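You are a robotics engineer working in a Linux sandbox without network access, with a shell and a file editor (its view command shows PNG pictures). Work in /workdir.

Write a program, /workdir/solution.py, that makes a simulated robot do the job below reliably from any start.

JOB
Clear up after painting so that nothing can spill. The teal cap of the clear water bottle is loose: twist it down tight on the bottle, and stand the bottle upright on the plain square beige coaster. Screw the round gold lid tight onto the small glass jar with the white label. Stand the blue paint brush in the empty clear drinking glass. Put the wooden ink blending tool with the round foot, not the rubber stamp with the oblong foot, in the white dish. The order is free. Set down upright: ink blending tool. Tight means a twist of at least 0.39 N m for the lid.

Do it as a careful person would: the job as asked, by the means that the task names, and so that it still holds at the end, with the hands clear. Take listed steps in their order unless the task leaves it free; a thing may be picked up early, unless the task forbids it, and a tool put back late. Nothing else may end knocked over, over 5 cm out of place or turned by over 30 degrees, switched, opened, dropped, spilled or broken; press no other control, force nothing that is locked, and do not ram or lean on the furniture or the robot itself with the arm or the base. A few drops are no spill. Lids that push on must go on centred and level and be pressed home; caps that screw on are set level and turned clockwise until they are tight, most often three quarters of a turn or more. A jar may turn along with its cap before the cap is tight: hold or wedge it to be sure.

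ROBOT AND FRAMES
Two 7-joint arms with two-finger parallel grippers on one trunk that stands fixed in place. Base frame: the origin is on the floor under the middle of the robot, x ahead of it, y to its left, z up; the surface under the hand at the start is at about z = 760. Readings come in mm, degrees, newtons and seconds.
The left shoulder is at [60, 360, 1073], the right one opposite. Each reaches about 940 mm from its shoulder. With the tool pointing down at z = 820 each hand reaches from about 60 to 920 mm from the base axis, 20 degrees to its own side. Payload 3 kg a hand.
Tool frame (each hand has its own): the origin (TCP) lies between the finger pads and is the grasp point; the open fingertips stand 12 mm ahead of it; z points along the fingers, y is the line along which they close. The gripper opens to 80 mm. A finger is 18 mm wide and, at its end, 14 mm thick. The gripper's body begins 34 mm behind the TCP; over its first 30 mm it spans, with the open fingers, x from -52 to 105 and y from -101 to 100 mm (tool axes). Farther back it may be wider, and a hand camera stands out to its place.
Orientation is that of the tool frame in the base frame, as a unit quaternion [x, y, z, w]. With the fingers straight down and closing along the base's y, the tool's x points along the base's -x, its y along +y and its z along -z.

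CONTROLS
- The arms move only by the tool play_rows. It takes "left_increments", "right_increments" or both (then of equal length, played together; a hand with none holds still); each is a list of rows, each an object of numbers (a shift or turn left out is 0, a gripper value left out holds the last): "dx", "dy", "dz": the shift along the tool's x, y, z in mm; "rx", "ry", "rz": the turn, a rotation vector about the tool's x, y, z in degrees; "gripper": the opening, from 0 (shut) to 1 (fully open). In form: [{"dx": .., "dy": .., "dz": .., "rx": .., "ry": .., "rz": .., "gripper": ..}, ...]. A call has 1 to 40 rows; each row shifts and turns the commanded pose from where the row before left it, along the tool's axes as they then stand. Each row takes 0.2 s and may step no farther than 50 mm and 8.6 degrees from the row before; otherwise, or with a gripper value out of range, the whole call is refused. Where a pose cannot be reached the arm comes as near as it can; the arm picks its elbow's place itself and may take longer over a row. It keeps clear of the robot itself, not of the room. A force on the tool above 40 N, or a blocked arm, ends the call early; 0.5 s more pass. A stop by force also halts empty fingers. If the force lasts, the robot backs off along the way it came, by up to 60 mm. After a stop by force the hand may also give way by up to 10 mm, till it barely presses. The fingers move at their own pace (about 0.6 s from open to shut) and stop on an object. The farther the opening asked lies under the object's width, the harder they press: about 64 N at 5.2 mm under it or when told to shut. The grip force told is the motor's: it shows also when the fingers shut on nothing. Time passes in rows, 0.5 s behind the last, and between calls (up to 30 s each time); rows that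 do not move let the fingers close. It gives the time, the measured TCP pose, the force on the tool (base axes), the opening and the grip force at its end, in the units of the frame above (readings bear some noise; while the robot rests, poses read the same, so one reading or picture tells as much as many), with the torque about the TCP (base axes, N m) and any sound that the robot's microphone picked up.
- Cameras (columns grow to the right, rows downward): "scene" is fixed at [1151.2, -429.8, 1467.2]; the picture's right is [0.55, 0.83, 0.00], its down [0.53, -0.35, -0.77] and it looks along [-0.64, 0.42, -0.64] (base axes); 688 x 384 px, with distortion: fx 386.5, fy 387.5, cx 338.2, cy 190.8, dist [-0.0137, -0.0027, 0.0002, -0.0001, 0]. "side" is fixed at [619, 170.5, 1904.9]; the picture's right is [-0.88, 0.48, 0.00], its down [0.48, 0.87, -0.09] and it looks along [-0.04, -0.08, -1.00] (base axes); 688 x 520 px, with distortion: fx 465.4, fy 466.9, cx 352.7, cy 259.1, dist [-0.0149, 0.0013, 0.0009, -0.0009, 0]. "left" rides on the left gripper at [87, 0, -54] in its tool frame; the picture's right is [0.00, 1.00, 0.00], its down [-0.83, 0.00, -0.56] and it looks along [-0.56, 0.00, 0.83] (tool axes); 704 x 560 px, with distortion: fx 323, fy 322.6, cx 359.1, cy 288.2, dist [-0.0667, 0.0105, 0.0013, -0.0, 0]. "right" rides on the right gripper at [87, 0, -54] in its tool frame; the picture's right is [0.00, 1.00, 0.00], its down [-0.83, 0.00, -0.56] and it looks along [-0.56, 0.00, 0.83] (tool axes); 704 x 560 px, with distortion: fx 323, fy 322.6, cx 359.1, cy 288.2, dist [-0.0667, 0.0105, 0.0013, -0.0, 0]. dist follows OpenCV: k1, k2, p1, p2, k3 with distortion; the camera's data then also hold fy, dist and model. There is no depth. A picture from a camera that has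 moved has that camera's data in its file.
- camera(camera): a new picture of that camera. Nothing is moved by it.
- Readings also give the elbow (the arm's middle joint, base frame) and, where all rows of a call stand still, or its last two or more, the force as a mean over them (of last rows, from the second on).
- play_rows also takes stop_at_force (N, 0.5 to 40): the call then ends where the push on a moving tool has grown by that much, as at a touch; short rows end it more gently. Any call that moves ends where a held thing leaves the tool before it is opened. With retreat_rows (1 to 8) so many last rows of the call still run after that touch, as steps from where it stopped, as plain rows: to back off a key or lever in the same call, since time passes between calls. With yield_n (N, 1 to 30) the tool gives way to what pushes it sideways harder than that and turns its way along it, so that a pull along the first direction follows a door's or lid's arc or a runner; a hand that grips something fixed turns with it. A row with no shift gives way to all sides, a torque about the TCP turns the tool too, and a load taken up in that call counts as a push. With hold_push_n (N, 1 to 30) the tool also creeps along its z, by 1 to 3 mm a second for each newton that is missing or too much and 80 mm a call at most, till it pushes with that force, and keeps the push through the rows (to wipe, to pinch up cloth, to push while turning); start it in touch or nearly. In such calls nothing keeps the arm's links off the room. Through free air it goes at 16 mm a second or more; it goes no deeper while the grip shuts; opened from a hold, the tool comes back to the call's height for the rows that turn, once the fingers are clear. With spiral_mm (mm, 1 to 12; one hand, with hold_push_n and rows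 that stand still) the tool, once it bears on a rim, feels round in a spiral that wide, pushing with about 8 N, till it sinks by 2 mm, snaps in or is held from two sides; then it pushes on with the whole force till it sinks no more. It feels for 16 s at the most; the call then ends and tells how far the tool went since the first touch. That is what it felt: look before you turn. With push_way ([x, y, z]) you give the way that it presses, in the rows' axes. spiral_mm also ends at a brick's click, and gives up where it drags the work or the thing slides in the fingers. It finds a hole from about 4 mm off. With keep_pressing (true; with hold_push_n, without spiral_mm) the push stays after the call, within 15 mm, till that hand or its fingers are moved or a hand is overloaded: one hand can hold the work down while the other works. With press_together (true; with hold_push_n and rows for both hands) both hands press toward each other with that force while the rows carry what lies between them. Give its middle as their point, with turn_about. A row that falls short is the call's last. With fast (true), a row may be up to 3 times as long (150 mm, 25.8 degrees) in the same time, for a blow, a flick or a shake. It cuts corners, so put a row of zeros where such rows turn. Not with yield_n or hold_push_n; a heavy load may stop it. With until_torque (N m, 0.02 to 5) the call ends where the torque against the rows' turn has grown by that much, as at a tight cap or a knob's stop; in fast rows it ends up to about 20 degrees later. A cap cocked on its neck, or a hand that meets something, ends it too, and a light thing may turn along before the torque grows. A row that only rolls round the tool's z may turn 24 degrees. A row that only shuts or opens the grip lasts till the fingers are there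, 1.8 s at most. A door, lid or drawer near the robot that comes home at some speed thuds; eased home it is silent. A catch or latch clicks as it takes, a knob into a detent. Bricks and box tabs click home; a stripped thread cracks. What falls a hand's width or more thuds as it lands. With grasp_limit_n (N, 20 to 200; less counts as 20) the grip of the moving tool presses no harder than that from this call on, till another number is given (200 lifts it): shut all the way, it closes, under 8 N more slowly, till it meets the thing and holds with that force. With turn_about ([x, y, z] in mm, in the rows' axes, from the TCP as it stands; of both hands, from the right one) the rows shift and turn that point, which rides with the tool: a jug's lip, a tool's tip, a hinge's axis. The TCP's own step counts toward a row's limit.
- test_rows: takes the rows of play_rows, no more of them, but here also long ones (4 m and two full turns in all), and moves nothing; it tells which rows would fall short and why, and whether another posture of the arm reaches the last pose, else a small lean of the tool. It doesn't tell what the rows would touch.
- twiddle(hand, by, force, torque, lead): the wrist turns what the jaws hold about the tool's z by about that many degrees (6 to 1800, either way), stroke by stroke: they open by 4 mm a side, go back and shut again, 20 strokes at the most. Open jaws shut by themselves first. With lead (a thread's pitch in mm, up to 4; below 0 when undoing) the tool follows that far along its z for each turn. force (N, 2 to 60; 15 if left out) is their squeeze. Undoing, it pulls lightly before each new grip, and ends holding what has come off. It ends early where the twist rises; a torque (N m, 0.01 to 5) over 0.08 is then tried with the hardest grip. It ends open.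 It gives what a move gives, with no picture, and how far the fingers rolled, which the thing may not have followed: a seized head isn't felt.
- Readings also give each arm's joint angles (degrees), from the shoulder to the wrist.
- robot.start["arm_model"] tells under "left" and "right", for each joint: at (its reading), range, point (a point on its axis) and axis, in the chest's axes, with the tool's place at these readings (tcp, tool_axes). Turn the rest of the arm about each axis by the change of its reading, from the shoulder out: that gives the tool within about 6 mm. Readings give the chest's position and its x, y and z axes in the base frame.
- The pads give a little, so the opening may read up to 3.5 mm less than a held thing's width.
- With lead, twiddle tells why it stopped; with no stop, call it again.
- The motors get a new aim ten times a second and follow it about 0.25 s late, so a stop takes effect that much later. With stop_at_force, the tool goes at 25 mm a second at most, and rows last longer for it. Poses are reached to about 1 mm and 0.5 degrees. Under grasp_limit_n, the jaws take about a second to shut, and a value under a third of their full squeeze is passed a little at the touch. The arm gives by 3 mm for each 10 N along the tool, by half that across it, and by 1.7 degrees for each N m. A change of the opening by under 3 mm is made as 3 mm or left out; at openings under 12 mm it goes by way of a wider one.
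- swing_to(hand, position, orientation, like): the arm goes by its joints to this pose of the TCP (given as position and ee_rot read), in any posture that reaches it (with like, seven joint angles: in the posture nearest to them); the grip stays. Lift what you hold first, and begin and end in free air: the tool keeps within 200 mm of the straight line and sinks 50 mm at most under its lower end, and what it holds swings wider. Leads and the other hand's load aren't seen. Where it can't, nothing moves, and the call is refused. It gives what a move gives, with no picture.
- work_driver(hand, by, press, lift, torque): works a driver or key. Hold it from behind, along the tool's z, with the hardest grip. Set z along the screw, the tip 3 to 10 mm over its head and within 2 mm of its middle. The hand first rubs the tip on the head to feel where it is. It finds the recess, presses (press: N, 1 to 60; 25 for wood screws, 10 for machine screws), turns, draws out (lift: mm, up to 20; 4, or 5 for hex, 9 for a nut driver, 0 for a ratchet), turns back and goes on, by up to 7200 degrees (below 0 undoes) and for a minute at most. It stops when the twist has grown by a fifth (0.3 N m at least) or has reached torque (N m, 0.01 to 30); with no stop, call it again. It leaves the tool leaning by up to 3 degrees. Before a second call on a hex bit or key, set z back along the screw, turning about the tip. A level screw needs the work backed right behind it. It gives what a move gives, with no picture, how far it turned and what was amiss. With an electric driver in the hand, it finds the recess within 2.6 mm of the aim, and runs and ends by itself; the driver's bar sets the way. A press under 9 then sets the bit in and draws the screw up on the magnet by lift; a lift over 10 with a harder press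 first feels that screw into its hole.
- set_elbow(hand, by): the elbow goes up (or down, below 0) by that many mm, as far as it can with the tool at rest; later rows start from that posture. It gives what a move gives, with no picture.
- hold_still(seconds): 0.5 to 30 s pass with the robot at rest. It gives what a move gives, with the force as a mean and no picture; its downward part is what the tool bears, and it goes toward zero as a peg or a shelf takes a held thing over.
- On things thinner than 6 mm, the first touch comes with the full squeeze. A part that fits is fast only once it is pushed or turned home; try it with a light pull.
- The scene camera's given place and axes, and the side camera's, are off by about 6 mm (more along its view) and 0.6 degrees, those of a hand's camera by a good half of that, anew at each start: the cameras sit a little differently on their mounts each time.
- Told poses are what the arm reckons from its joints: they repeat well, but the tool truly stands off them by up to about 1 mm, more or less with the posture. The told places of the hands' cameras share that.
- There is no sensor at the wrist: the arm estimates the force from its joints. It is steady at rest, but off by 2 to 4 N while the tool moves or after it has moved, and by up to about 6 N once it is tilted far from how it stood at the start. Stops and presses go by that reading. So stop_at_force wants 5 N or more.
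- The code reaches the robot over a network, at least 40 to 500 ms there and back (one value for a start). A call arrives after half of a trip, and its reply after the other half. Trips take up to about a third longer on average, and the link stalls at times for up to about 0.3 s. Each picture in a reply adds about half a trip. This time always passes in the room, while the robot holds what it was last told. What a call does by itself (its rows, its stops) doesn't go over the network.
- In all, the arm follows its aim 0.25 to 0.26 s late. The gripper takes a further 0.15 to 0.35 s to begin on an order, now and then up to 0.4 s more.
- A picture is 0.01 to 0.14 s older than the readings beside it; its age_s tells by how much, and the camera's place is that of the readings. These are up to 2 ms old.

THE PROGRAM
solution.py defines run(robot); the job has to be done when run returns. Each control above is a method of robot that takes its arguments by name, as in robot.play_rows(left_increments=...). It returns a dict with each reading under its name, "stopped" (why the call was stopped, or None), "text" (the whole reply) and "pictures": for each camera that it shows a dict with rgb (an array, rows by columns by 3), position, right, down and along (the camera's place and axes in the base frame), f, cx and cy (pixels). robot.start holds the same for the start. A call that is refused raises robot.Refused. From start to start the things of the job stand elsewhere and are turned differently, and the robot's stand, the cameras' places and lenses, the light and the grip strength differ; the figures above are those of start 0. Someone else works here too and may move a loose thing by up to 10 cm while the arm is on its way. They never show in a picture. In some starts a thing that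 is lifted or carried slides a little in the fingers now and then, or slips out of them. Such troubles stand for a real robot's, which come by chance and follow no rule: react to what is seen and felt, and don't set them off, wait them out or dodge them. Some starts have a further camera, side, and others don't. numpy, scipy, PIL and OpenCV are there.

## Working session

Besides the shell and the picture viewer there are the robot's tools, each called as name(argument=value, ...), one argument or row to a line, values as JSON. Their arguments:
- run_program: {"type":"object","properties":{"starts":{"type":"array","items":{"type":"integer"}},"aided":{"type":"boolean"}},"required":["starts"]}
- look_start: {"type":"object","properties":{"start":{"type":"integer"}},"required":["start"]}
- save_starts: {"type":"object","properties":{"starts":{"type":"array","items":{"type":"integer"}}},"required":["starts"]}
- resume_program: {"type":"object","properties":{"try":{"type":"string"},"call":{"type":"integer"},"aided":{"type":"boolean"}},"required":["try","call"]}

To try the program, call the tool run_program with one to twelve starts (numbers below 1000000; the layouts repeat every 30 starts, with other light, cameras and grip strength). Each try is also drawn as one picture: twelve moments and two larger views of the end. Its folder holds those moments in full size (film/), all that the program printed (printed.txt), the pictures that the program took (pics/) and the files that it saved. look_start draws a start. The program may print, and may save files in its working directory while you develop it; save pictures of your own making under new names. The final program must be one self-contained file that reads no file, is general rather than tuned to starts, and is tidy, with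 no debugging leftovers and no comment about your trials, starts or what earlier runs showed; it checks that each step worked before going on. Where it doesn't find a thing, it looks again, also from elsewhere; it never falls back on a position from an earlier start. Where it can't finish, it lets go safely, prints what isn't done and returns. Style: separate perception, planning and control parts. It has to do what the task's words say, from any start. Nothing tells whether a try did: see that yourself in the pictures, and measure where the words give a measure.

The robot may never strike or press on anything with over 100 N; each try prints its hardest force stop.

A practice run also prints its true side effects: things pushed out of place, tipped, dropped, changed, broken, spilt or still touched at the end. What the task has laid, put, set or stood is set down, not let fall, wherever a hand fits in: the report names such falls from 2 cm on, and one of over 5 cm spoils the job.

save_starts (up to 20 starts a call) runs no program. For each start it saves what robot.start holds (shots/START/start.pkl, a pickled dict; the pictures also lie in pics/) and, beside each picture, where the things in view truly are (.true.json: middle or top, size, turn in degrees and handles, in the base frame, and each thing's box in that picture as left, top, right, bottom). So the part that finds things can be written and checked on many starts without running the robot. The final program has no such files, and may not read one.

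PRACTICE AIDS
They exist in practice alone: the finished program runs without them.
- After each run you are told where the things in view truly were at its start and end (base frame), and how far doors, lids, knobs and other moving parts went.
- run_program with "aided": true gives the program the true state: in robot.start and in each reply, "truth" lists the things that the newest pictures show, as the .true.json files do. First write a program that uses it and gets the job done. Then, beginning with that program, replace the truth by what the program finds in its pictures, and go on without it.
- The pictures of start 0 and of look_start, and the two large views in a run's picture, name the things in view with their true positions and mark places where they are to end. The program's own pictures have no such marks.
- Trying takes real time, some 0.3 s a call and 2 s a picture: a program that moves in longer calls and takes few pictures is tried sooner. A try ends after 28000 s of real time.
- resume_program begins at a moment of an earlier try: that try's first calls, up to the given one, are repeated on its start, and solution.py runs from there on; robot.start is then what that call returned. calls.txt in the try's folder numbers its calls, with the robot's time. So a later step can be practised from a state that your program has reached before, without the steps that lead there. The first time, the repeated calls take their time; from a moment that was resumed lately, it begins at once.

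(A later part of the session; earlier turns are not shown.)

```bash
cd /workdir; cat src/a_head.py src/d_control.py
```

```text
"""Clear up after painting, with two arms.

The program has three parts. Perception finds the things in the pictures of the
hand cameras. Planning picks hands, grasps and ways that the arms reach and that
keep clear of everything else. Control carries the plans out and checks each step.
Lengths are in mm, angles in degrees, places in the base frame.
"""
import contextlib
import copy
import itertools
from collections import Counter, namedtuple

import cv2
import numpy as np
from scipy import ndimage
from scipy.spatial.transform import Rotation

TABLE = 760.0
UP = np.array([0.0, 0.0, 1.0])
HANDS = ("left", "right")
OTHER = {"left": "right", "right": "left"}


def heading(angle):
    """Level unit vector(s) at the given angle(s) from the base's x."""
    angle = np.radians(angle)
    return np.stack([np.cos(angle), np.sin(angle), np.zeros_like(angle)], -1)


def unit(vector):
    return vector / np.linalg.norm(vector, axis=-1, keepdims=True)


def apart(a, b):
    """Level distance between two places."""
    return float(np.hypot(a[0] - b[0], a[1] - b[1]))


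def combinations(*values):
    """Every combination of the values, one to a row."""
    return np.array(list(itertools.product(*values)), float)


# ======================================================================================
# Control
# ======================================================================================

# The most that one row may shift (mm) and turn (degrees).
BRISK, STEADY, LADEN, SLOW, CREEP = (45.0, 8.0), (22.0, 6.0), (15.0, 6.0), (5.0, 4.0), (1.5, 3.0)
TOUCH_N, PRESS_N, HOLD_N, FULL_GRIP_N = 7.0, 12.0, 40.0, 200.0
TIGHT_NM, FIRM_NM = 0.8, 0.52
SAME_PLACE = 12.0
MOST_ATTEMPTS, MOST_STEPS = 6, 40

PARK = {"left": (330, 600, 1120, 180, 0), "right": (330, -600, 1120, 180, 0)}
VIEWPOINTS = [{"right": (630, y, 1125, 180, 15), "left": (630, y + 500, 1125, 180, 15)} for y in (-380, -210, -40)]
MORE_VIEWPOINTS = [{"right": (x, y, 1060, 180, 5), "left": (x, y + 560, 1060, 180, 5)}
                   for y in (-450, -250, -50) for x in (540, 700)]


class Trouble(Exception):
    """A step has not worked, so the table has to be looked at anew."""


def required(plan, complaint):
    if plan is None:
        raise Trouble(complaint)
    return plan


class Hands:
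    """The robot's controls and readings, in terms of poses."""

    def __init__(self, robot):
        self.robot, self.readings = robot, dict(robot.start)
        self.turns, self.failures = dict.fromkeys(HANDS, 180.0), []

    def axes(self, hand):
        return Rotation.from_quat(self.readings[f"{hand}_ee_rot"]).as_matrix()

    def pose(self, hand):
        axes = self.axes(hand)
        turn, lean = np.degrees([np.arctan2(axes[0, 1], -axes[1, 1]), np.arctan2(axes[2, 0], -axes[2, 2])])
        turn += 360 * round((self.turns[hand] - turn) / 360)
        return np.array([*self.readings[f"{hand}_position"], turn, lean])

    def opening(self, hand):
        return self.readings[f"{hand}_opening"]

    def twist(self, hand):
        """The clockwise torque that this hand puts on what the other one holds."""
        return (self.readings[f"{hand}_wrist_torque"][2] - self.readings[f"{OTHER[hand]}_wrist_torque"][2]) / 2

    def view(self, hand):
        self.readings.update(self.robot.camera(camera=hand))
        return View(self.readings["pictures"][hand], self.pose(hand)[:3], self.axes(hand), self.opening(hand))

    def play(self, rows, **options):
        """Play each hand's rows; tells why they were stopped, or None."""
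        try:
            self.readings.update(self.robot.play_rows(
                **{f"{hand}_increments": own for hand, own in rows.items()}, **options))
        except self.robot.Refused as refusal:
            raise Trouble(f"a move was refused: {refusal}") from refusal
        return self.readings["stopped"]

    def _rows(self, hand, stations):
        places = np.vstack([self.pose(hand)[:3], stations[:, :3]])
        axes = np.concatenate([[self.axes(hand)], tool_axes(stations)])
        shifts = np.einsum("ni,nij->nj", np.diff(places, axis=0), axes[:-1])
        turns = Rotation.from_matrix(axes[:-1].transpose(0, 2, 1) @ axes[1:]).as_rotvec(degrees=True)
        return [dict(zip(("dx", "dy", "dz", "rx", "ry", "rz"), row)) for row in np.hstack([shifts, turns]).tolist()]

    def follow(self, ways, pace, openings=None, **options):
        """Lead each hand through its poses, easing in and out; tells why it was stopped, or None."""
        ways = {hand: np.vstack([self.pose(hand), way]) for hand, way in ways.items()}
        marks = {}
        for hand, way in ways.items():
            steps = np.diff(way, axis=0, prepend=way[:1])
            marks[hand] = np.cumsum(np.maximum(np.linalg.norm(steps[:, :3], axis=1) / pace[0],
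                                               np.linalg.norm(steps[:, 3:], axis=1) / pace[1]) + 1e-6)
        count = int(max(own[-1] for own in marks.values())) + 3
        speeds = np.minimum(np.arange(1, count + 1), np.arange(count, 0, -1)).clip(0, 3)
        for shares in np.array_split(np.cumsum(speeds) / speeds.sum(), (count + 39) // 40):
            rows = {}
            for hand, way in ways.items():
                stations = np.stack([np.interp(shares * marks[hand][-1], marks[hand], part) for part in way.T], 1)
                rows[hand] = self._rows(hand, stations)
                self.turns[hand] = (stations[0, 3] + stations[-1, 3]) / 2
            for hand, opening in (openings or {}).items():
                rows[hand][0]["gripper"] = opening / 80
            if self.play(rows, **options):
                break
        return self.readings["stopped"]

    def move_all(self, ways, pace=BRISK, openings=None):
        """Go through free air, and make sure of arriving."""
        for _ in range(2):
            stopped = self.follow(ways, pace, openings)
            ways = {hand: np.atleast_2d(way)[-1] for hand, way in ways.items()}
            missed = [(hand, end) for hand, end in ways.items() if np.abs(self.pose(hand) - end).max() > 6]
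            if stopped or not missed:
                break
        self.failures += missed
        if stopped or missed:
            raise Trouble(f"a move was stopped: {stopped}" if stopped else "a pose was not reached")

    def move(self, hand, way, pace=BRISK):
        self.move_all({hand: way}, pace)

    def rise(self, hand, pace=BRISK):
        pose = self.pose(hand)
        if pose[2] < safe_height(pose) - 8:
            self.move(hand, at_height(pose, safe_height(pose)), pace)

    def travel(self, poses, openings):
        """Take empty hands up, across above everything, and straight down to their poses."""
        for hand in poses:
            self.rise(hand)
        over = {hand: at_height(pose, max(pose[2], safe_height(pose))) for hand, pose in poses.items()}
        self.move_all(over, BRISK, openings)
        for hand, pose in poses.items():
            if pose[2] < over[hand][2]:
                self.approach(hand, pose)

    def straighten(self, hand, joints):
        """Bring the elbow, which wanders as the arm works, back to about these joint angles."""
        with contextlib.suppress(self.robot.Refused):
            self.readings.update(self.robot.swing_to(
                hand=hand, position=self.readings[f"{hand}_position"],
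                orientation=self.readings[f"{hand}_ee_rot"], like=np.degrees(joints).tolist()))

    def approach(self, hand, pose, *by_way_of):
        """Go the last stretch to a pose gently, giving up at a touch."""
        for _ in range(4):
            before = self.pose(hand)[:3]
            ahead = [station for station in by_way_of if station[2] < before[2]]
            self.follow({hand: [*ahead, pose]}, SLOW, stop_at_force=TOUCH_N)
            left, gone = (np.linalg.norm(self.pose(hand)[:3] - place) for place in (pose[:3], before))
            if left < 1.8 or gone < 1.5:
                break
        if left > 3.0:
            self.failures.append((hand, pose))
            raise Trouble("something is in the hand's way")

    def feel_down(self, hand, pose):
        """Sink till the hand or its load touches; tells how far above the pose that is."""
        for _ in range(3):
            before = self.pose(hand)[2]
            touched = self.follow({hand: shifted(pose, -7 * UP)}, CREEP, stop_at_force=TOUCH_N)
            height = self.pose(hand)[2]
            if not touched or height < pose[2] + 2 or before - height < 1:
                break
        return height - pose[2]

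    def set_opening(self, hand, opening):
        """Open or narrow the empty hand; a grip is first eased, so that the thing stays where it is."""
        now = self.opening(hand)
        easing = [{"gripper": min(now + 5, 80) / 80}, {}] if self.readings[f"{hand}_grasp_force"] > 5 else []
        if abs(now - opening) > 3:
            self.play({hand: easing + [{"gripper": opening / 80}]})

    def squeeze(self, hand, width, force):
        """Shut the fingers on something that should be this wide."""
        self.play({hand: [{"gripper": 0.0}, {}, {}]}, grasp_limit_n=force)
        if not self.holds(hand, width):
            raise Trouble(f"the fingers shut to {self.opening(hand):.0f} mm instead of {width:.0f}")

    def holds(self, hand, width):
        return -5.0 < self.opening(hand) - width < 3.5


# What a hand carries: its name and width, the pose it was taken at and, in the
# tool frame, balls that have to keep clear of things and points on its outline.
Load = namedtuple("Load", "name width grasp balls outline")


class Worker:
    """Looks, takes, carries and sets down, and keeps the scene up to date."""

    def __init__(self, robot):
        start = robot.start
        self.hands = Hands(robot)
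        self.arms = {hand: Arm(start["arm_model"][hand], start["chest position"], start["chest axes"])
                     for hand in HANDS}
        self.cameras, self.loads, self.scene = {}, {}, None

    def _views_from(self, viewpoints):
        views = {hand: [] for hand in HANDS}
        for poses in viewpoints:
            self.hands.travel(poses, dict.fromkeys(HANDS, 80))
            for hand in HANDS:
                views[hand].append(self.hands.view(hand))
        if not self.cameras:
            self.cameras = {hand: (camera_mount(own), table_colour(own)) for hand, own in views.items()}
        return [view.developed(*self.cameras[hand]) for hand, own in views.items() for view in own]

    def survey(self):
        """Look the table over, and again from elsewhere if a thing is missing."""
        earlier = self.scene.things if self.scene else {}
        views = self._views_from(VIEWPOINTS)
        things = find_all(views, earlier)
        if missing(things):
            views += self._views_from(MORE_VIEWPOINTS)
            things = find_all(views, earlier)
        self.scene = Scene(self.arms, self.hands.failures, things, *table_map(views))
        for hand, arm in self.arms.items():
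            self.hands.straighten(hand, arm.solve(self.hands.pose(hand)[None])[0][0])

    def view(self, hand):
        return self.hands.view(hand).developed(*self.cameras[hand])

    def look_at(self, hand, name, within=20.0):
        """Find a thing anew with this hand's camera; tells how far it is from where it was, or None."""
        view, before = self.view(hand), self.scene.things[name]
        if hand in self.loads:
            view = view.without([view.tcp + self.loads[hand].outline @ view.axes.T])
        now = find(name, [view.over(self.scene.support(name))], before, within)
        if now is None:
            return None
        self.scene.things[name] = now
        return np.array([now.x - before.x, now.y - before.y, 0.0])

    def confirm(self, hand, name):
        """As look_at, for a thing that has to be about where it was."""
        shift = self.look_at(hand, name)
        if shift is None or np.linalg.norm(shift) > SAME_PLACE:
            raise Trouble(f"the {name} is no longer seen where it was")
        return shift

    def hover(self, hand, name, grasp):
        """Bring the hand over a grasp and look; tells how far the thing is from where it was."""
        self.hands.travel({hand: shifted(grasp, HOVER * UP), OTHER[hand]: PARK[OTHER[hand]]},
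                          {hand: max(GRIPS[name].opening, 46)})
        return self.confirm(hand, name)

    def grasp(self, hand, name, grasp):
        """Shut the hand on a round thing from above."""
        grasp = shifted(grasp, self.hover(hand, name, grasp))
        self.hands.approach(hand, grasp, shifted(grasp, 32 * UP))
        self.hands.squeeze(hand, GRIPS[name].width, GRIPS[name].force)

    def take(self, hand, name, grasp):
        self.grasp(hand, name, grasp)
        grip, axes = GRIPS[name], self.hands.axes(hand)
        outline = [circle(radius + 3, level - grip.height, 16)[0]
                   for _, _, radius, top in SOLIDS[name] for level in (-3, top)]
        underside = np.pad(circle(grip.foot, -grip.height, 12)[0] @ axes, ((0, 0), (0, 1)))
        self.loads[hand] = Load(name, grip.width, self.hands.pose(hand), underside, np.vstack(outline) @ axes)

    def take_lying(self, hand, name, grasp):
        """Pinch a lying thing; gives its axis in the hand."""
        hands, grip, before = self.hands, GRIPS[name], self.scene.things[name]
        self.hover(hand, name, grasp)
        now = self.scene.things[name]
        along = (grasp[:2] - before[:2]) @ heading(before.yaw)[:2]
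        turned = (now.yaw - before.yaw + 180) % 360 - 180
        if abs(turned) > 15:
            raise Trouble(f"the {name} has been turned")
        grasp = shifted(grasp, turn=turned)
        grasp[:2] = now[:2] + along * heading(now.yaw)[:2]
        hands.set_opening(hand, grip.opening)
        hands.approach(hand, grasp, shifted(grasp, 40 * UP))
        hands.squeeze(hand, grip.width, grip.force)
        held = axis_in_hand(self.scene, name, hands.pose(hand))
        line = held.foot + np.linspace(0, -2 * LYING[name].foot[0], 21)[:, None] * held.way
        outline = line[:, None] + combinations((0,), (-1, 1), (-1, 1)) * (grip.foot + 4)
        self.loads[hand] = Load(name, grip.width, hands.pose(hand), np.insert(line, 3, grip.foot, axis=1),
                                outline.reshape(-1, 3))
        return held

    def check_load(self, hand):
        load = self.loads[hand]
        if not self.hands.holds(hand, load.width):
            raise Trouble(f"the {load.name} has slipped")

    def carry(self, hand, pose, end_height=0.0):
        """Carry the load, low over the table, to above a pose."""
        load = self.loads[hand]
        way = self.scene.low_way(hand, self.hands.pose(hand), pose, load.name, load.balls)
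        self.hands.move(hand, shifted(self.hands.pose(hand), 12 * UP), SLOW)
        self.check_load(hand)
        if way[0, 2] > self.hands.pose(hand)[2] + 10:
            self.hands.move(hand, way[0], STEADY)
        self.hands.move(hand, [*way, at_height(pose, max(way[-1, 2], pose[2], TABLE + end_height))], LADEN)
< truncated lines 326-331 >
...    pose = required(plan(), f"there is no room for the hand at the {target}")
            self.carry(hand, pose, looking_height)
            shift = self.look_at(hand, target)
            if shift is not None and np.linalg.norm(shift) < SAME_PLACE:
                return shifted(pose, shift)
            if shift is None and self.look_at(hand, target, 125.0) is None:
                self.hands.rise(hand, STEADY)
                required(self.look_at(hand, target, 125.0), f"the {target} is no longer seen")
        raise Trouble(f"the {target} does not stay in its place")

    def lower(self, hand, pose):
        """Lower the load till it touches; tells how far above the pose that is."""
        way = [at_height(pose, self.hands.pose(hand)[2]), shifted(pose, 10 * UP)]
        self.hands.follow({hand: way}, SLOW, stop_at_force=TOUCH_N)
        return self.hands.feel_down(hand, pose)

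    def set_down(self, hand, pose):
        """Lower the load till it stands, let go and rise."""
        name = self.loads[hand].name
        self.lower(hand, pose)
        self.hands.set_opening(hand, GRIPS[name].opening)
        del self.loads[hand]
        self.scene.things[name] = Sighting(*pose[:2], 0.0, 1.0)
        self.hands.move(hand, shifted(self.hands.pose(hand), 35 * UP), STEADY)

    def shift(self, name, place, spin=0.0):
        """Take a round thing to a bare place, turning it by about `spin`; tells by how much it did turn."""
        hand, grasp = required(plan_transfer(self.scene, name, place, spin=spin), f"the {name} cannot be moved")
        self.take(hand, name, grasp)
        pose = plan_pose(self.scene, hand, name, place, 0.0, grasp[4], grasp[3] + spin)[0]
        self.carry(hand, pose)
        self.set_down(hand, pose)
        return pose[3] - grasp[3]

    def stand_on(self, name, target):
        """Stand a round thing in the middle of a target, by way of the other hand if need be."""
        scene, support = self.scene, SUPPORT[target]
        if not plan_transfer(scene, name, scene.things[target], support):
            self.shift(name, required(plan_relay(scene, name, 45.0), f"there is no room to pass the {name} on"))
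        hand, grasp = required(plan_transfer(scene, name, scene.things[target], support),
                               f"no hand can take the {name} to the {target}")

        def plan():
            pose, merit = plan_pose(scene, hand, name, scene.things[target], support, grasp[4], grasp[3])
            return pose if np.isfinite(merit) else None

        self.take(hand, name, grasp)
        self.set_down(hand, self.carry_to(hand, target, plan, 130.0))

    def stand_up(self, name):
        """If the thing has fallen over, stand it on the table again."""
        fallen = f"fallen {name}"
        if fallen in self.scene.things:
            hand, grasp, pose = required(plan_righting(self.scene, fallen), f"no hand can stand the {name} up")
            self.take_lying(hand, fallen, grasp)
            self.carry(hand, pose)
            self.set_down(hand, pose)
            raise Trouble(f"the {name} had to be stood up")

    def let_go(self):
        """Put back what a hand still carries, and get both hands clear."""
        for hand in HANDS:
            load = self.loads.pop(hand, None)
            if load:
                self.hands.play({hand: [{}] * 3})
            if load and self.hands.opening(hand) > 3:
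                self.loads[hand] = load._replace(width=self.hands.opening(hand))
                if apart(self.hands.pose(hand), load.grasp) > 5:
                    self.carry(hand, load.grasp)
                self.set_down(hand, load.grasp)
            if self.hands.readings[f"{hand}_grasp_force"] > 5:
                self.hands.set_opening(hand, min(self.hands.opening(hand) + 16, 80))
            self.hands.rise(hand)


class Job(Worker):
    """The four tasks."""

    def __init__(self, robot):
        super().__init__(robot)
        self.run_down, self.tight = set(), set()
        self.jar_home, self.jar_spin = None, 0.0

    def open_tasks(self):
        """What is still to do, by the latest look: descriptions, each with the step that does it."""
        things = self.scene.things

        def within(name, place, distance):
            return name in things and place is not None and apart(things[name], place) < distance

        tasks = (
            ("the ink blending tool does not stand in the dish", self.put_tool_away,
             within("tool", things.get("dish"), 28)),
            ("the bottle's cap is not tight", self.close_bottle, "bottle" in self.tight),
            ("the bottle does not stand on the coaster", self.put_bottle_away,
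             within("bottle", things.get("coaster"), 14)),
            ("the gold lid is not tight on the jar", self.close_jar, "closed jar" in self.tight & things.keys()),
            ("the jar is not back in its place", self.put_jar_back, self.jar_home is None),
            ("the brush does not stand in the glass", self.put_brush_away, "standing brush" in things))
        return {description: step for description, step, done in tasks if not done}

    def expect(self, *names):
        """Make sure that these things are there, and have not fallen over."""
        for name in names:
            self.stand_up(name)
            required(self.scene.things.get(name), f"the {name} is not found")

    def put_tool_away(self):
        self.expect("tool", "dish")
        self.stand_on("tool", "dish")

    def put_bottle_away(self):
        self.expect("bottle", "coaster")
        if "bottle" not in self.run_down:
            raise Trouble("the bottle cannot be lifted by its loose cap")
        self.stand_on("bottle", "coaster")

    def close_bottle(self):
        self.expect("bottle")
        scene = self.scene
        if "bottle" not in self.run_down:
            hand, first, angle = required(plan_cap_roll(scene), "there is no room for a hand over the bottle")
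            self.grasp(hand, "bottle", first)
            self.roll_down(hand, "bottle", angle)
        if plan_hold(scene, "bottle").merit < 0:
            coaster = scene.things.get("coaster")
            if coaster and plan_holds(scene, "bottle", [coaster[:2]], SUPPORT["coaster"])[0].merit >= 0:
                self.stand_on("bottle", "coaster")
            else:
                self.shift("bottle", required(plan_workplace(scene, "bottle"), "there is no room to hold the bottle"))
        self.tighten("bottle")
        if "coaster" in scene.things and not scene.support("bottle"):
            self.put_bottle_away()

    def close_jar(self):
        scene = self.scene
        if "closed jar" not in scene.things:
            self.tight.discard("closed jar")
            self.put_lid_on()
        if plan_hold(scene, "closed jar").merit < 0:
            spot = required(plan_workplace(scene, "closed jar"), "there is no room to hold the jar")
            self.jar_home = self.jar_home or scene.things["closed jar"]
            self.jar_spin += self.shift("closed jar", spot)
        self.tighten("closed jar")
        if self.jar_home:
            self.put_jar_back()

    def put_jar_back(self):
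        self.expect("closed jar")
        if apart(self.scene.things["closed jar"], self.jar_home) > SAME_PLACE:
            self.jar_spin += self.shift("closed jar", self.jar_home, -self.jar_spin)
        self.jar_home = None

    def put_lid_on(self):
        self.expect("lid", "jar")
        scene, hands = self.scene, self.hands
        hand, grasp = required(plan_lid(scene), "no hand can take the lid to the jar")
        self.take(hand, "lid", grasp)
        underside = np.array([*scene.things["lid"][:2], TABLE + scene.support("lid")]) - hands.pose(hand)[:3]
        underside = underside @ hands.axes(hand) * (1, 0, 1)

        def roll():
            return plan_roll(scene, hand, "lid", scene.things["jar"], SUPPORT["jar"] + GRIPS["lid"].height)

        seat = at_height(self.carry_to(hand, "jar", lambda: roll()[0], 150.0), TABLE + SUPPORT["jar"])
        sag = lid_sag(self.view(hand), hands.pose(hand)[:3] + hands.axes(hand) @ underside)
        self.seat_lid(hand, shifted(seat, sag * UP - tool_axes(seat) @ underside))
        del self.loads[hand]
        self.roll_down(hand, "closed jar", roll()[1])
        del scene.things["lid"], scene.things["jar"]

    def seat_lid(self, hand, seat):
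        """Hook the lid over the neck. It is on if it sinks below the rim, or else if the jar rises with it."""
        hands = self.hands
        for way in plan_hooking(self.scene, hand, seat):
            hands.move(hand, shifted(way[0], 8 * UP), STEADY)
            hands.move(hand, way[0], SLOW)
            hands.follow({hand: way[1:]}, CREEP, stop_at_force=10)
            sunk = abs(hands.feel_down(hand, seat)) < LID_DEPTH / 2
            self.check_load(hand)
            if sunk:
                return
            hands.move(hand, shifted(seat, 55 * UP), SLOW)
            if self.look_at(hand, "jar") is None and self.lower(hand, seat) > -LID_DEPTH / 2:
                return
        raise Trouble("the lid does not sink onto the jar")

    def roll_down(self, hand, name, angle):
        """Run the gripped cap down its thread while pressing the vessel to the table, and let go."""
        hands = self.hands
        hands.play({hand: [{}] * 8}, hold_push_n=PRESS_N)
        hands.turns[hand] -= angle / 2
        stopped = hands.play({hand: [{"rz": 8.0}] * round(angle / 8)}, hold_push_n=PRESS_N)
        if stopped:
            raise Trouble(f"the cap does not turn: {stopped}")
        hands.play({hand: [{"dz": -0.3 * PRESS_N}]})
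        hands.set_opening(hand, GRIPS[name].opening)
        self.run_down.add(name)
        self.scene.things[name] = Sighting(*hands.pose(hand)[:2], 0.0, 1.0)
        hands.move(hand, shifted(hands.pose(hand), 35 * UP), STEADY)

    def tighten(self, name):
        """Hold the vessel from the side with one hand, and twist its cap tight with the other."""
        scene, hands = self.scene, self.hands
        hold = plan_hold(scene, name)
        holder = required(hold.holder, f"there is no room to hold the {name}")
        twister, grip = OTHER[holder], GRIPS[name]
        cap = np.array([*scene.things[name][:2], TABLE + scene.support(name) + grip.height, hold.pose[3], TWIST_LEAN])
        lookout = required(plan_view(scene, holder, cap[:3], np.array([*cap[:2], SAFE_Z + 8, cap[3], 15])),
                           f"the {name} cannot be looked at")
        hands.travel({holder: lookout, twister: PARK[twister]}, {holder: 80})
        shift = self.confirm(holder, name)
        side, cap = shifted(hold.pose, shift), shifted(cap, shift)
        hands.travel({holder: at_height(backed_off(side, HOLD_APPROACH), safe_height(side))}, {})
        try:
            hands.travel({twister: backed_off(cap, 170), holder: backed_off(side, HOLD_APPROACH)},
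                         {twister: grip.opening})
            self.confirm(twister, name)
            hands.approach(holder, side)
            hands.squeeze(holder, 2 * grip.foot, HOLD_N)
            across = hands.axes(holder)[:, 1]
            cap = shifted(cap, (hands.pose(holder) - cap)[:3] @ across * across)
            scene.things[name] = Sighting(*cap[:2], 0.0, 1.0)
            hands.move(twister, backed_off(cap, 80), STEADY)
            hands.approach(twister, cap)
            strokes = int(400 / (hold.first - hold.last))
            if not any(self.twist_stroke(twister, name, cap, hold) for _ in range(strokes)):
                raise Trouble(f"the cap of the {name} does not get tight")
            self.tight.add(name)
        finally:
            hands.set_opening(twister, grip.opening)
            hands.move(twister, backed_off(hands.pose(twister), 40), STEADY)
            hands.move(twister, backed_off(cap, 210))
            hands.set_opening(holder, 80)
            hands.move(holder, at_height(backed_off(side, HOLD_APPROACH), hands.pose(holder)[2] + 5), STEADY)
            hands.travel(PARK, {})

    def twist_stroke(self, hand, name, cap, hold):
        """Twist the cap as far as one grip allows; tells whether it got tight."""
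        hands = self.hands
        first, last = (shifted(cap, turn=turn - cap[3]) for turn in (hold.first, hold.last))
        hands.set_opening(hand, GRIPS[name].opening)
        hands.move(hand, first, STEADY)
        slack = hands.twist(hand)
        hands.squeeze(hand, GRIPS[name].width, FULL_GRIP_N)
        hands.follow({hand: last}, (5.0, 3.0), until_torque=0.35)
        firm_steps = 0
        for _ in range(25):
            twist = hands.twist(hand) - slack
            firm_steps += twist > FIRM_NM
            if twist > TIGHT_NM or firm_steps > 6:
                return True
            if hands.pose(hand)[3] < last[3] + 1:
                break
            hands.follow({hand: shifted(hands.pose(hand), turn=-3.5)}, SLOW)
        return False

    def put_brush_away(self):
        self.expect("brush", "glass")
        scene, hands = self.scene, self.hands
        plan = plan_brush(scene)
        if plan is None:
            hand, grasp, lay = required(plan_brush_relay(scene), "no hand can take the brush to the glass")
            self.take_lying(hand, "brush", grasp)
            self.carry(hand, lay)
            self.set_down(hand, lay)
            return
        hand, grasp = plan
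        held = self.take_lying(hand, "brush", grasp)
        self.carry_to(hand, "glass", lambda: plan_glass_view(scene, hand, held), 0.0)
        pose, merit = plan_standing(scene, hand, held)
        if not np.isfinite(merit):
            raise Trouble("there is no room for the hand at the glass")
        hands.move(hand, shifted(pose, OVER_GLASS * UP), STEADY)
        hands.move(hand, shifted(pose, 110 * UP), STEADY)
        self.check_load(hand)
        hands.follow({hand: shifted(pose, 8 * UP)}, SLOW, stop_at_force=TOUCH_N)
        if hands.feel_down(hand, shifted(pose, 4 * UP)) > 40:
            raise Trouble("the brush does not go into the glass")
        hands.set_opening(hand, 50)
        del self.loads[hand]
        hands.move(hand, backed_off(hands.pose(hand), 30), STEADY)
        hands.move(hand, at_height(hands.pose(hand), SAFE_Z + 70))


def run(robot):
    job, attempts = Job(robot), Counter()
    tasks = {"the table could not be looked at": None}
    for _ in range(MOST_STEPS):
        try:
            job.let_go()
            job.survey()
            tasks = job.open_tasks()
            worth_trying = [task for task in tasks if attempts[task] < MOST_ATTEMPTS]
            if not worth_trying:
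                break
            task = min(worth_trying, key=lambda task: attempts[task] // 3)
            attempts[task] += 1
            tasks[task]()
        except Trouble as trouble:
            print(f"Looking again, because {trouble}.")
    with contextlib.suppress(Trouble):
        job.let_go()
    for task in tasks:
        print(f"Not done: {task}.")
    if not tasks:
        print("The job is done.")
```

```bash
cd /workdir; cat src/b_perception.py
```

```text
# ======================================================================================
# Perception
# ======================================================================================

Sighting = namedtuple("Sighting", "x y yaw score")

# A cue is a contrast that a thing shows along a line of points (in its own frame).
# "step": the channel is higher inside; "edge": it differs; "ridge": it peaks on the line.
Cue = namedtuple("Cue", "form channel contrast points normals weight width", defaults=(1.0, 0.0))

# Where `mark` lights up over `patch`, seen at `height`, the cues of the thing are tried.
# Their score has to reach `least`; the weakest cue makes up the share `strictness` of it.
Look = namedtuple("Look", "mark height patch yaws cues least strictness", defaults=(0.25,))

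AREA = ((330.0, 930.0), (-640.0, 720.0))
MAP_CELL = 4.0

# Outline of a black finger pad as its hand's camera sees it (tool frame, y from the pad's face).
PAD = np.array([(6.4, -0.1, 12), (6.4, 10.8, 12), (7.5, 9.9, -3.8), (-8.5, 8.4, -4.9),
                (-8.5, 0.1, -4.8), (-8.5, 0.2, 1.4), (-8.5, 1.9, 4.1), (-8.5, 0, 6.7),
                (-7.7, 0.5, 12), (-2.4, -0.1, 12), (0.5, 1.1, 12), (3.4, -0.1, 12)])


def ramp(values, low, high):
    return np.clip((values - low) / (high - low), 0.0, 1.0)


def mean_seen(values, axis, prior=0.0):
    """Mean over what was seen (not NaN); `prior` zeros are counted in."""
    count = np.isfinite(values).sum(axis)
    return np.nansum(values, axis) / np.maximum(count + prior, 1e-6)


class View:
    """One picture of a hand camera, with the tool's pose and opening at that time."""

    def __init__(self, picture, tcp, axes, opening):
        self.picture, self.tcp, self.axes, self.opening = picture, tcp, axes, opening
        self.eye = np.array(picture["position"], float)
        self.frame = np.array([picture["right"], picture["down"], picture["along"]], float)
        log = np.log(cv2.GaussianBlur(picture["rgb"].astype(np.float32), (0, 0), 0.7) + 5.0)
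        self.raw = {"light": log.mean(-1), "red": log[..., 0] - log[..., 1],
                    "blue": log[..., 2] - log[..., 1]}
        self.channels, self.hidden = self.raw, np.zeros(log.shape[:2], np.uint8)

    def pixels(self, points):
        """Columns and rows of points; far outside the picture where they are not in sight."""
        cam = self.picture
        x, y, z = np.moveaxis(((points - self.eye) @ self.frame.T).astype(np.float32), -1, 0)
        ahead = z > 5.0
        x, y = x / np.where(ahead, z, 1e4), y / np.where(ahead, z, 1e4)
        k1, k2, p1, p2, k3 = (float(k) for k in cam.get("dist", np.zeros(5)))
        r2 = x * x + y * y
        radial = 1 + r2 * (k1 + r2 * (k2 + r2 * k3))
        u = cam["cx"] + cam["f"] * (x * radial + 2 * p1 * x * y + p2 * (r2 + 2 * x * x))
        v = cam["cy"] + cam.get("fy", cam["f"]) * (y * radial + p1 * (r2 + 2 * y * y) + 2 * p2 * x * y)
        return np.where(ahead, u, -1e4).clip(-1e4, 1e4), np.where(ahead, v, -1e4).clip(-1e4, 1e4)

    def sample(self, channel, points):
        """The channel at the points; NaN where they are hidden or out of the picture."""
        u, v = (a.reshape(-1, a.shape[-1]).astype(np.float32) for a in self.pixels(points))
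        values = cv2.remap(self.channels[channel], u, v, cv2.INTER_LINEAR)
        values[cv2.remap(self.hidden, u, v, cv2.INTER_LINEAR, borderValue=255) > 0] = np.nan
        return values.reshape(points.shape[:-1])

    def developed(self, mount, table_colour):
        """The view with the camera's place and colour cast corrected, and the hand blanked out."""
        self.eye = np.array(self.picture["position"], float) + self.axes @ mount
        light = self.raw["light"]
        red, blue = self.raw["red"] - table_colour[0], self.raw["blue"] - table_colour[1]
        lit = ramp(light + np.maximum(np.abs(red), np.abs(blue)) / 2, 2.7, 3.2)
        smooth = cv2.GaussianBlur(light, (0, 0), 1.0)
        slope = np.hypot(*np.gradient(smooth))
        groove = cv2.morphologyEx(light, cv2.MORPH_BLACKHAT, np.ones((9, 9), np.uint8))
        crest = cv2.morphologyEx(light, cv2.MORPH_TOPHAT, np.ones((13, 13), np.uint8))
        gold = ramp(-blue, 0.1, 1.0) * ramp(red, -0.2, 0.0) * lit
        channels = {
            "light": light, "dark": -light, "red": red, "blue": blue,
            "teal": ramp(-red, 0.3, 1.1) * ramp(blue, -0.2, 0.0) * lit,
            "gold": cv2.morphologyEx(gold, cv2.MORPH_CLOSE, np.ones((1, 5), np.uint8)),
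            "warm": ramp(red - 0.3 * blue, 0.0, 0.5) * ramp(-blue, -0.1, 0.05) * lit,
            "navy": ramp(blue - red, 0.3, 0.8) * ramp(blue, 0.4, 0.6),
            "pale": ramp(blue, 0.1, 0.3) * lit,
            "groove": ramp(groove, 0.06, 0.3) * lit,
            "crest": ramp(crest, 0.06, 0.3) * lit,
            "bare": (np.abs(red - 0.04) < 0.16) & (np.abs(blue + 0.15) < 0.28) & (light > 3.4) & (slope < 0.06),
            "bulky": (np.abs(red) > 0.55) | (blue < -0.6) | (light < 3.2),
            "border": ramp(slope, 0.015, 0.06),
        }
        self.channels = {name: np.asarray(channel, np.float32) for name, channel in channels.items()}
        half = self.opening / 2
        finger = np.vstack([combinations((-11, 10), (half - 2, half + 17), (13, -7)),
                            combinations((-13, 13), (half, half + 29), (-22, -34))])
        palm = combinations((-20, 21), np.linspace(-100, 100, 9), (-33,))
        return self.without([self.tcp + part @ self.axes.T for part in (finger, finger * (1, -1, 1), palm)])

    def over(self, support):
        """The same view, for things that stand on a support of this height."""
        view = copy.copy(self)
        view.eye = self.eye - support * UP
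        return view

    def without(self, bodies):
        """The same view, with what these convex point sets hide blanked out."""
        view = copy.copy(self)
        view.hidden = self.hidden.copy()
        for body in bodies:
            corners = np.stack(self.pixels(body), -1)
            corners = corners[corners[:, 0] > -1e4]
            if len(corners) > 2:
                cv2.fillConvexPoly(view.hidden, cv2.convexHull(corners.astype(np.int32)), 255)
        return view


def climb(score, start, steps, rounds):
    """Coarse-to-fine grid search; `score` gets the trials and the present share of the steps."""
    best = np.array(start, float)
    pattern = combinations(*[np.arange(-2, 3) * step if step else (0,) for step in steps])
    for level in range(rounds):
        trials = best + pattern / 2 ** level
        best = trials[np.argmax(score(trials, 0.5 ** level))]
    return best


def camera_mount(views):
    """How far a hand's camera sits from its told place (tool frame), from its own finger pads."""
    shares = np.linspace(0.15, 0.85, 4)[:, None, None]
    sides = np.roll(PAD, -1, 0) - PAD
    weights = np.tile(np.linalg.norm(sides, axis=1), len(shares))

    def score(shifts, share):
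        total = 0.0
        for view, mirror in itertools.product(views, ((1, 1, 1), (1, -1, 1))):
            points = PAD + shares * sides + (0, view.opening / 2, 0)
            outward = unit(np.cross(sides, points - (view.eye - view.tcp) @ view.axes))
            light = []
            for way in (1, -1):
                probes = ((points + way * max(3 * share, 0.5) * outward) * mirror).reshape(-1, 3)
                light.append(view.sample("light", view.tcp + (probes - shifts[:, None]) @ view.axes.T))
            total = total + np.nan_to_num(np.tanh((np.exp(light[0]) - np.exp(light[1])) / 60)) @ weights
        return total

    coarse = combinations(*[np.arange(-12, 13, 2)] * 3)
    return climb(lambda shifts, share: score(shifts, share / 2),
                 coarse[np.argmax(score(coarse, 0.6))], (1, 1, 1), 5)


def level_grid(bounds, cell, height):
    xs, ys = (np.arange(low, high, cell) for low, high in bounds)
    return np.stack(np.broadcast_arrays(xs[:, None], ys[None], TABLE + height), -1)


def table_colour(views):
    """The table's red and blue shares in one camera's pictures."""
    grid = level_grid(((480, 760), (-550, 600)), 8, 0)
    return [float(np.nanmedian([view.sample(channel, grid) for view in views]))
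            for channel in ("red", "blue")]


def circle(radius, height, count=48):
    normals = heading(np.arange(count) * 360 / count)
    return normals * radius + UP * height, normals


def oblong(length, width, height, corner=4.0):
    """The four sides of a level rectangle, each as points and outward normals."""
    sides = []
    for angle, reach, span in ((0, length, width), (90, width, length),
                               (180, length, width), (270, width, length)):
        along = np.linspace(corner - span / 2, span / 2 - corner, 12)[:, None]
        normals = np.tile(heading(angle), (12, 1))
        sides.append((normals * reach / 2 + along * heading(angle + 90) + UP * height, normals))
    return sides


def silhouette(profile, eye):
    """Outline of a turned shape, given as (height, radius) pairs, as seen from the eye."""
    known = np.array(profile, float)
    heights = np.linspace(known[0, 0], known[-1, 0], int(np.ptp(known[:, 0]) / 3) + 2)
    radii = np.interp(heights, *known.T)
    points, normals = (np.vstack(part) for part in zip(*map(circle, radii, heights)))
    rays = points - eye
    crossings = eye[:2] + rays[:, None, :2] * ((heights - eye[2]) / rays[:, 2:])[..., None]
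    outer = (np.linalg.norm(crossings, axis=-1) > radii - 0.05).all(1)
    return points[outer], normals[outer]


def flanks(profile, eye, axis):
    """Both sides of a turned shape that lies along an axis, as seen from the eye."""
    known = np.array(profile, float)
    heights = np.linspace(known[0, 0], known[-1, 0], 20)[:, None]
    middles, radii = axis.foot + heights * axis.way, np.interp(heights, *known.T)
    across = unit(np.cross(axis.way, middles - eye))
    return np.vstack([middles + radii * across, middles - radii * across]), np.vstack([across, -across])


def stroke(start, end, height, count):
    """A line along a thing's own x, with normals across it."""
    points = np.linspace((start, 0, height), (end, 0, height), count)
    return points, np.tile(heading(90), (count, 1))


def disc_patch(radius):
    points = combinations(*[np.arange(-radius, radius + 1, 2)] * 2)
    return points[np.hypot(*points.T) <= radius]


def box_patch(length, width):
    return combinations(np.arange(-length / 2, length / 2 + 1, 2), np.arange(-width / 2, width / 2 + 1, 2))


def frame_patch(length, width):
    points = box_patch(length, width)
    return points[(np.abs(points) > (length / 2 - 1.5, width / 2 - 1.5)).any(1)]


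TOOL_PROFILE = ((9, 17), (16, 17), (20, 9), (44, 8), (52, 10.5), (62, 11), (70, 6))
# Of things that lie along their own x: the middle of the foot, and the way from there to the top.
Axis = namedtuple("Axis", "foot way")
LYING = {"brush": Axis(np.array([-100.0, 0, 4.3]), heading(0)),
         "fallen tool": Axis(np.array([-35.0, 0, 18.5]), np.array([0.99, 0, -0.13])),
         "fallen bottle": Axis(np.array([-87.0, 0, 28.0]), heading(0))}
BOTTLE_HULL = np.vstack([circle(radius, height, 16)[0] for height, radius in ((0, 31), (125, 31), (180, 19))])


def bottle_cues(eye):
    return [Cue("step", "teal", 0.5, *silhouette(((151, 16), (172, 16)), eye))]


def lid_cues(eye):
    return [Cue("step", "gold", 0.5, *silhouette(((0, 23.5), (14.5, 23.5)), eye))]


def closed_jar_cues(eye):
    return [Cue("step", "gold", 0.4, *silhouette(((77, 23.5), (91.5, 23.5)), eye))]


def jar_cues(eye):
    return [Cue("ridge", "warm", 0.4, *circle(22.3, 70), width=2.0)]


def tool_cues(eye):
    return [Cue("step", "warm", 0.4, *silhouette(TOOL_PROFILE, eye))]


def fallen_tool_cues(eye):
    axis = LYING["fallen tool"]
    return [Cue("step", "warm", 0.4, *flanks(TOOL_PROFILE[:2], eye, axis)),
            Cue("step", "warm", 0.4, *flanks(TOOL_PROFILE[2:], eye, axis), weight=2.0),
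            Cue("step", "blue", 0.2, *flanks(((1, 17), (7, 17)), eye, axis), width=1.0),
            Cue("step", "warm", 0.4, (axis.foot + 72 * axis.way)[None], axis.way[None], width=1.0)]


def fallen_bottle_cues(eye):
    axis = LYING["fallen bottle"]
    return [Cue("step", "teal", 0.5, *flanks(((157, 16), (173, 16)), eye, axis)),
            Cue("step", "blue", 0.2, *flanks(((5, 28), (112, 28), (140, 16)), eye, axis), width=2.0)]


def stamp_cues(eye):
    return ([Cue("step", "warm", 0.4, *side) for side in oblong(52, 32, 14)]
            + [Cue("step", "red", 0.2, *silhouette(((44, 11), (53, 15), (63, 10)), eye), weight=2.0)])


def glass_cues(eye):
    return [Cue("ridge", "dark", 0.12, *circle(34.3, 99.5, 72), width=2.0)]


def coaster_cues(eye):
    return [Cue("edge", "light", 0.15, *side) for side in oblong(90, 90, 4)]


def dish_cues(eye):
    rim = oblong(127, 92, 32, 14)
    wall = [np.vstack(part) for part in zip(*oblong(130, 95, 30, 14))]
    return ([Cue("ridge", "light", 0.15, *side, width=1.5) for side in rim]
            + [Cue("step", "dark", 0.4, points - 2 * normals, normals) for points, normals in rim]
            + [Cue("step", "blue", 0.15, *wall, weight=2.0, width=4.0)])


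def brush_cues(eye):
    """The brush lies along its own x: a tapered blue handle, then a ferrule, then the bristles."""
    ends = np.array([[-100.0, 0, 3], [50.0, 0, 8]]), heading([180.0, 0.0])
    return [Cue("ridge", "blue", 0.4, *stroke(-92, 42, 4, 24), weight=4.0, width=4.5),
            Cue("step", "blue", 0.4, *flanks(((8, 2.2), (95, 4.2), (142, 4.0)), eye, LYING["brush"]), weight=4.0),
            Cue("ridge", "red", 0.12, *stroke(82, 92, 5, 5), weight=2.0, width=4.5),
            Cue("step", "blue", 0.5, *ends, weight=3.0, width=2.0)]


LOOKS = {
    "bottle": Look("teal", 168, disc_patch(14), (0,), bottle_cues, 0.45),
    "lid": Look("gold", 12, disc_patch(22), (0,), lid_cues, 0.5),
    "closed jar": Look("gold", 88, disc_patch(22), (0,), closed_jar_cues, 0.5),
    "jar": Look("warm", 70, circle(22.3, 0)[0][:, :2], (0,), jar_cues, 0.4),
    "tool": Look("warm", 55, disc_patch(8), (0,), tool_cues, 0.4),
    "stamp": Look("warm", 14, box_patch(48, 28), range(0, 180, 15), stamp_cues, 0.3),
    "glass": Look("groove", 99.5, circle(34.3, 0, 120)[0][:, :2], (0,), glass_cues, 0.4),
    "coaster": Look("border", 4, frame_patch(90, 90), range(0, 90, 5), coaster_cues, 0.55, 0.6),
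    "dish": Look("crest", 32, frame_patch(127, 92), range(0, 180, 4), dish_cues, 0.4),
    "brush": Look("navy", 4, stroke(-96, 46, 0, 72)[0][:, :2], range(0, 360, 3), brush_cues, 0.5),
    "fallen tool": Look("warm", 18, box_patch(56, 16) + (4, 0), range(0, 180, 12), fallen_tool_cues, 0.42),
    "fallen bottle": Look("pale", 28, box_patch(130, 46) - (20, 0), range(0, 180, 6), fallen_bottle_cues, 0.5, 0.6),
}


def placed(points, poses):
    """A thing's own points at each pose (x, y, yaw) on the table."""
    forward, leftward = heading(poses[:, 2])[:, None], heading(poses[:, 2] + 90)[:, None]
    origins = poses[:, None] * (1, 1, 0) + UP * TABLE
    return origins + points[:, :1] * forward + points[:, 1:2] * leftward + points[:, 2:] * UP


def cue_response(view, cue, place, reach):
    """How well each point of a cue shows, up to 1; `place` takes own points into the room."""
    inner, outer = (view.sample(cue.channel, place(cue.points + way * (reach + cue.width) * cue.normals))
                    for way in (-1, 1))
    if cue.form == "step":
        return np.tanh((inner - outer) / cue.contrast)
    middle = view.sample(cue.channel, place(cue.points))
    if cue.form == "ridge":
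        return np.tanh((middle - np.maximum(inner, outer)) / cue.contrast).clip(-0.2)
    deeper = view.sample(cue.channel, place(cue.points - (reach + 8) * cue.normals))
    change = np.maximum(np.abs(inner - outer), inner - middle)
    return np.tanh(change / cue.contrast) * np.exp(-np.abs(inner - deeper) / cue.contrast / 2)


def fit(look, views, guess):
    """The pose near the guess at which the thing's cues show best in all views."""
    foot = np.array([guess[0], guess[1], TABLE])
    own = np.array([heading(guess[2]), heading(guess[2] + 90), UP])
    middle = foot + UP * look.height
    around = middle + circle(30, 0, 8)[0]
    seen = [(view, look.cues(own @ (view.eye - foot)), np.linalg.norm(view.eye - middle) / view.picture["f"])
            for view in views if np.isfinite(view.sample("light", around)).any()]
    seen = sorted(seen, key=lambda entry: entry[2])[:4]
    if not seen:
        return Sighting(*guess, 0.0)

    def score(poses, share):
        sums, shown = 0.0, 0.0
        for view, cues, pixel in seen:
            responses = [cue_response(view, cue, lambda points: placed(points, poses), max(4 * share, 1.5 * pixel))
                         for cue in cues]
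            nearness = (seen[0][2] / pixel) ** 2
            sums = sums + nearness * np.array([np.nan_to_num(r).mean(1) for r in responses])
            shown = shown + nearness * np.array([np.isfinite(r).mean(1) for r in responses])
        weights = np.array([cue.weight for cue in seen[0][1]])
        worst = np.where(shown > 0.4, sums / np.maximum(shown, 0.4), 0.7).min(0)
        mean = weights @ sums / np.maximum(weights @ shown, 0.55 * weights.sum())
        return mean - look.strictness * np.maximum(mean - worst, 0)

    steps = (2.5, 2.5, 0 if len(look.yaws) == 1 else look.yaws[1] / 3)
    best = climb(score, climb(score, guess, steps, 1), steps, 5)
    return Sighting(*best, float(score(best[None], 0.4)[0]))


def guesses(look, views, bounds, count):
    """The poses within the bounds at which the thing's mark covers its patch best."""
    cell, half = 2.0, int(np.linalg.norm(look.patch, axis=1).max() / 2) + 7
    grid = level_grid([(low - half * cell, high + half * cell) for low, high in bounds], cell, look.height)
    marks = mean_seen(np.array([view.sample(look.mark, grid) for view in views]), 0, 0.5).astype(np.float32)
    covers = []
    for yaw in look.yaws:
        cells = np.rint(placed(np.pad(look.patch, ((0, 0), (0, 1))), np.array([[0, 0, yaw]]))[0, :, :2] / cell)
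        kernel = np.zeros((2 * half + 1,) * 2, np.float32)
        kernel[tuple(cells.astype(int).T + half)] = 1
        kernel /= kernel.sum()
        if look.mark in ("border", "groove", "crest"):
            hollow = np.zeros_like(kernel)
            hollow[tuple(np.rint(0.75 * cells).astype(int).T + half)] = 1
            kernel -= 0.7 * hollow / hollow.sum()
        elif len(look.yaws) > 1:
            halo = np.abs(ndimage.distance_transform_edt(kernel == 0) - 5) < 1
            kernel -= 0.9 * halo / halo.sum()
        covers.append(cv2.filter2D(marks, -1, kernel)[half:-half, half:-half])
    cover, turn = np.max(covers, 0), np.argmax(covers, 0)
    cover = cv2.GaussianBlur(cover, (0, 0), 0.8)
    grid = grid[half:-half, half:-half]
    found = []
    for _ in range(count):
        i, j = np.unravel_index(np.argmax(cover), cover.shape)
        if cover[i, j] < 0.06:
            break
        found.append((grid[i, j, 0], grid[i, j, 1], look.yaws[turn[i, j]]))
        cover[max(i - 7, 0):i + 8, max(j - 7, 0):j + 8] = 0
    return found


def sightings(kind, views, near=None, within=np.inf):
    """Places where a thing of this kind may be, the likeliest first."""
    look = LOOKS[kind]
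    bounds = AREA if near is None else [(near[axis] - within, near[axis] + within) for axis in (0, 1)]
    poses = guesses(look, views, bounds, 8)
    if near is not None:
        poses.insert(0, near[:3])
    if kind in LYING:
        middle = look.patch[:, 0].mean()
        poses += [(*((x, y) + 2 * middle * heading(yaw)[:2]), yaw + 180) for x, y, yaw in poses]
    fits = [fit(look, views, guess) for guess in poses]
    return sorted(fits, key=lambda sighting: -sighting.score)


def find(kind, views, near=None, within=np.inf, away_from=()):
    """The best sighting that is good enough and not at one of the given places, or None.

    Less is asked of a thing that is expected within a small area.
    """
    least = LOOKS[kind].least * (0.75 if within < 30 else 1.0)
    for sighting in sightings(kind, views, near, within):
        if (sighting.score >= least and apart(sighting, near or sighting) <= within
                and all(apart(sighting, place) > 28 for place in away_from)):
            return sighting
    return None


def lid_sag(view, underside):
    """How far the lid in the hand hangs below the place where its underside should be."""
    sags, cue = np.arange(-1, 11, 0.5), lid_cues(view.eye - underside)[0]
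    shown = cue_response(view, cue, lambda points: underside - sags[:, None, None] * UP + points, 1.0)
    return float(sags[np.argmax(mean_seen(shown, 1))])


def brush_stands_in(glass, views):
    """Whether a blue handle runs from the floor of the glass out over its rim."""
    middle = np.array([glass.x, glass.y, TABLE])
    feet = middle + np.vstack([circle(radius, 11, count)[0] for radius, count in ((0, 1), (12, 8), (24, 16))])
    ways = unit(middle + circle(29, 100, 48)[0][:, None] - feet)
    lines = (feet[:, None] + ways[:, :, None] * np.linspace(50, 145, 16)[:, None]).reshape(-1, 16, 3)
    shown = []
    for view in sorted(views, key=lambda view: apart(view.eye, glass))[:3]:
        across = unit(np.cross(ways.reshape(-1, 1, 3), lines - view.eye))
        cue = Cue("ridge", "blue", 0.4, lines, across, width=4.0)
        shown.append(np.nan_to_num(cue_response(view, cue, lambda points: points, 4.0)).mean(1))
    return np.mean(shown, 0).max() > 0.3


def find_all(views, earlier):
    """Sightings of all the things that the views show, given the earlier ones."""
    def find_again(kind, views):
        anywhere, again = find(kind, views), kind in earlier and find(kind, views, earlier[kind], 15.0)
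        return again if again and not (anywhere and anywhere.score > 1.3 * again.score) else anywhere

    found = {kind: find(kind, views) for kind in ("bottle", "brush", "closed jar")}
    found.update({kind: find_again(kind, views) for kind in ("glass", "dish")})
    bottles = placed(BOTTLE_HULL, np.array([found["bottle"][:3]])) if found["bottle"] else []
    found["coaster"] = find_again("coaster", [view.without(bottles) for view in views])
    if found["closed jar"] is None:
        found["jar"], found["lid"] = find("jar", views), find("lid", views)
    gold = [found[kind] for kind in ("closed jar", "jar", "lid") if found.get(kind)]
    found["stamp"] = find("stamp", views, away_from=gold)
    others = gold + [found["stamp"]] * bool(found["stamp"])
    found["tool"] = find("tool", views, away_from=others)
    for kind in ("tool", "bottle"):
        upright = found[kind].score if found[kind] else 0.0
        fallen = find(f"fallen {kind}", views, away_from=others) if upright < 0.6 else None
        if fallen and fallen.score > upright:
            found[kind], found[f"fallen {kind}"] = None, fallen
    if found["glass"] and brush_stands_in(found["glass"], views):
        found["brush"], found["standing brush"] = None, found["glass"]
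    return {kind: sighting for kind, sighting in found.items() if sighting}


def missing(things):
    """Whether a thing of the job is not among the sightings."""
    wanted = (("bottle", "fallen bottle"), ("tool", "fallen tool"), ("coaster",), ("dish",), ("glass",),
              ("brush", "standing brush"), ("jar", "closed jar"), ("lid", "closed jar"))
    return not all(things.keys() & kinds for kinds in wanted)


def table_map(views):
    """Over a grid on the table: where it is bare, where covered, and where by something bulky."""
    grid = level_grid(AREA, MAP_CELL, 0)
    bare = np.any([view.sample("bare", grid) > 0.5 for view in views], 0)
    regions = ndimage.label(ndimage.binary_opening(ndimage.median_filter(bare, 3), iterations=2))[0]
    bare = (regions > 0) & (np.bincount(regions.ravel())[regions] * MAP_CELL ** 2 > 100 ** 2)
    covered = ndimage.binary_opening(np.maximum.accumulate(bare, axis=0) & ~bare, iterations=2)
    bulky = mean_seen(np.array([view.sample("bulky", grid + 15 * UP) for view in views]), 0) > 0.6
    return grid, bare, covered, ndimage.binary_opening(covered & bulky)
```

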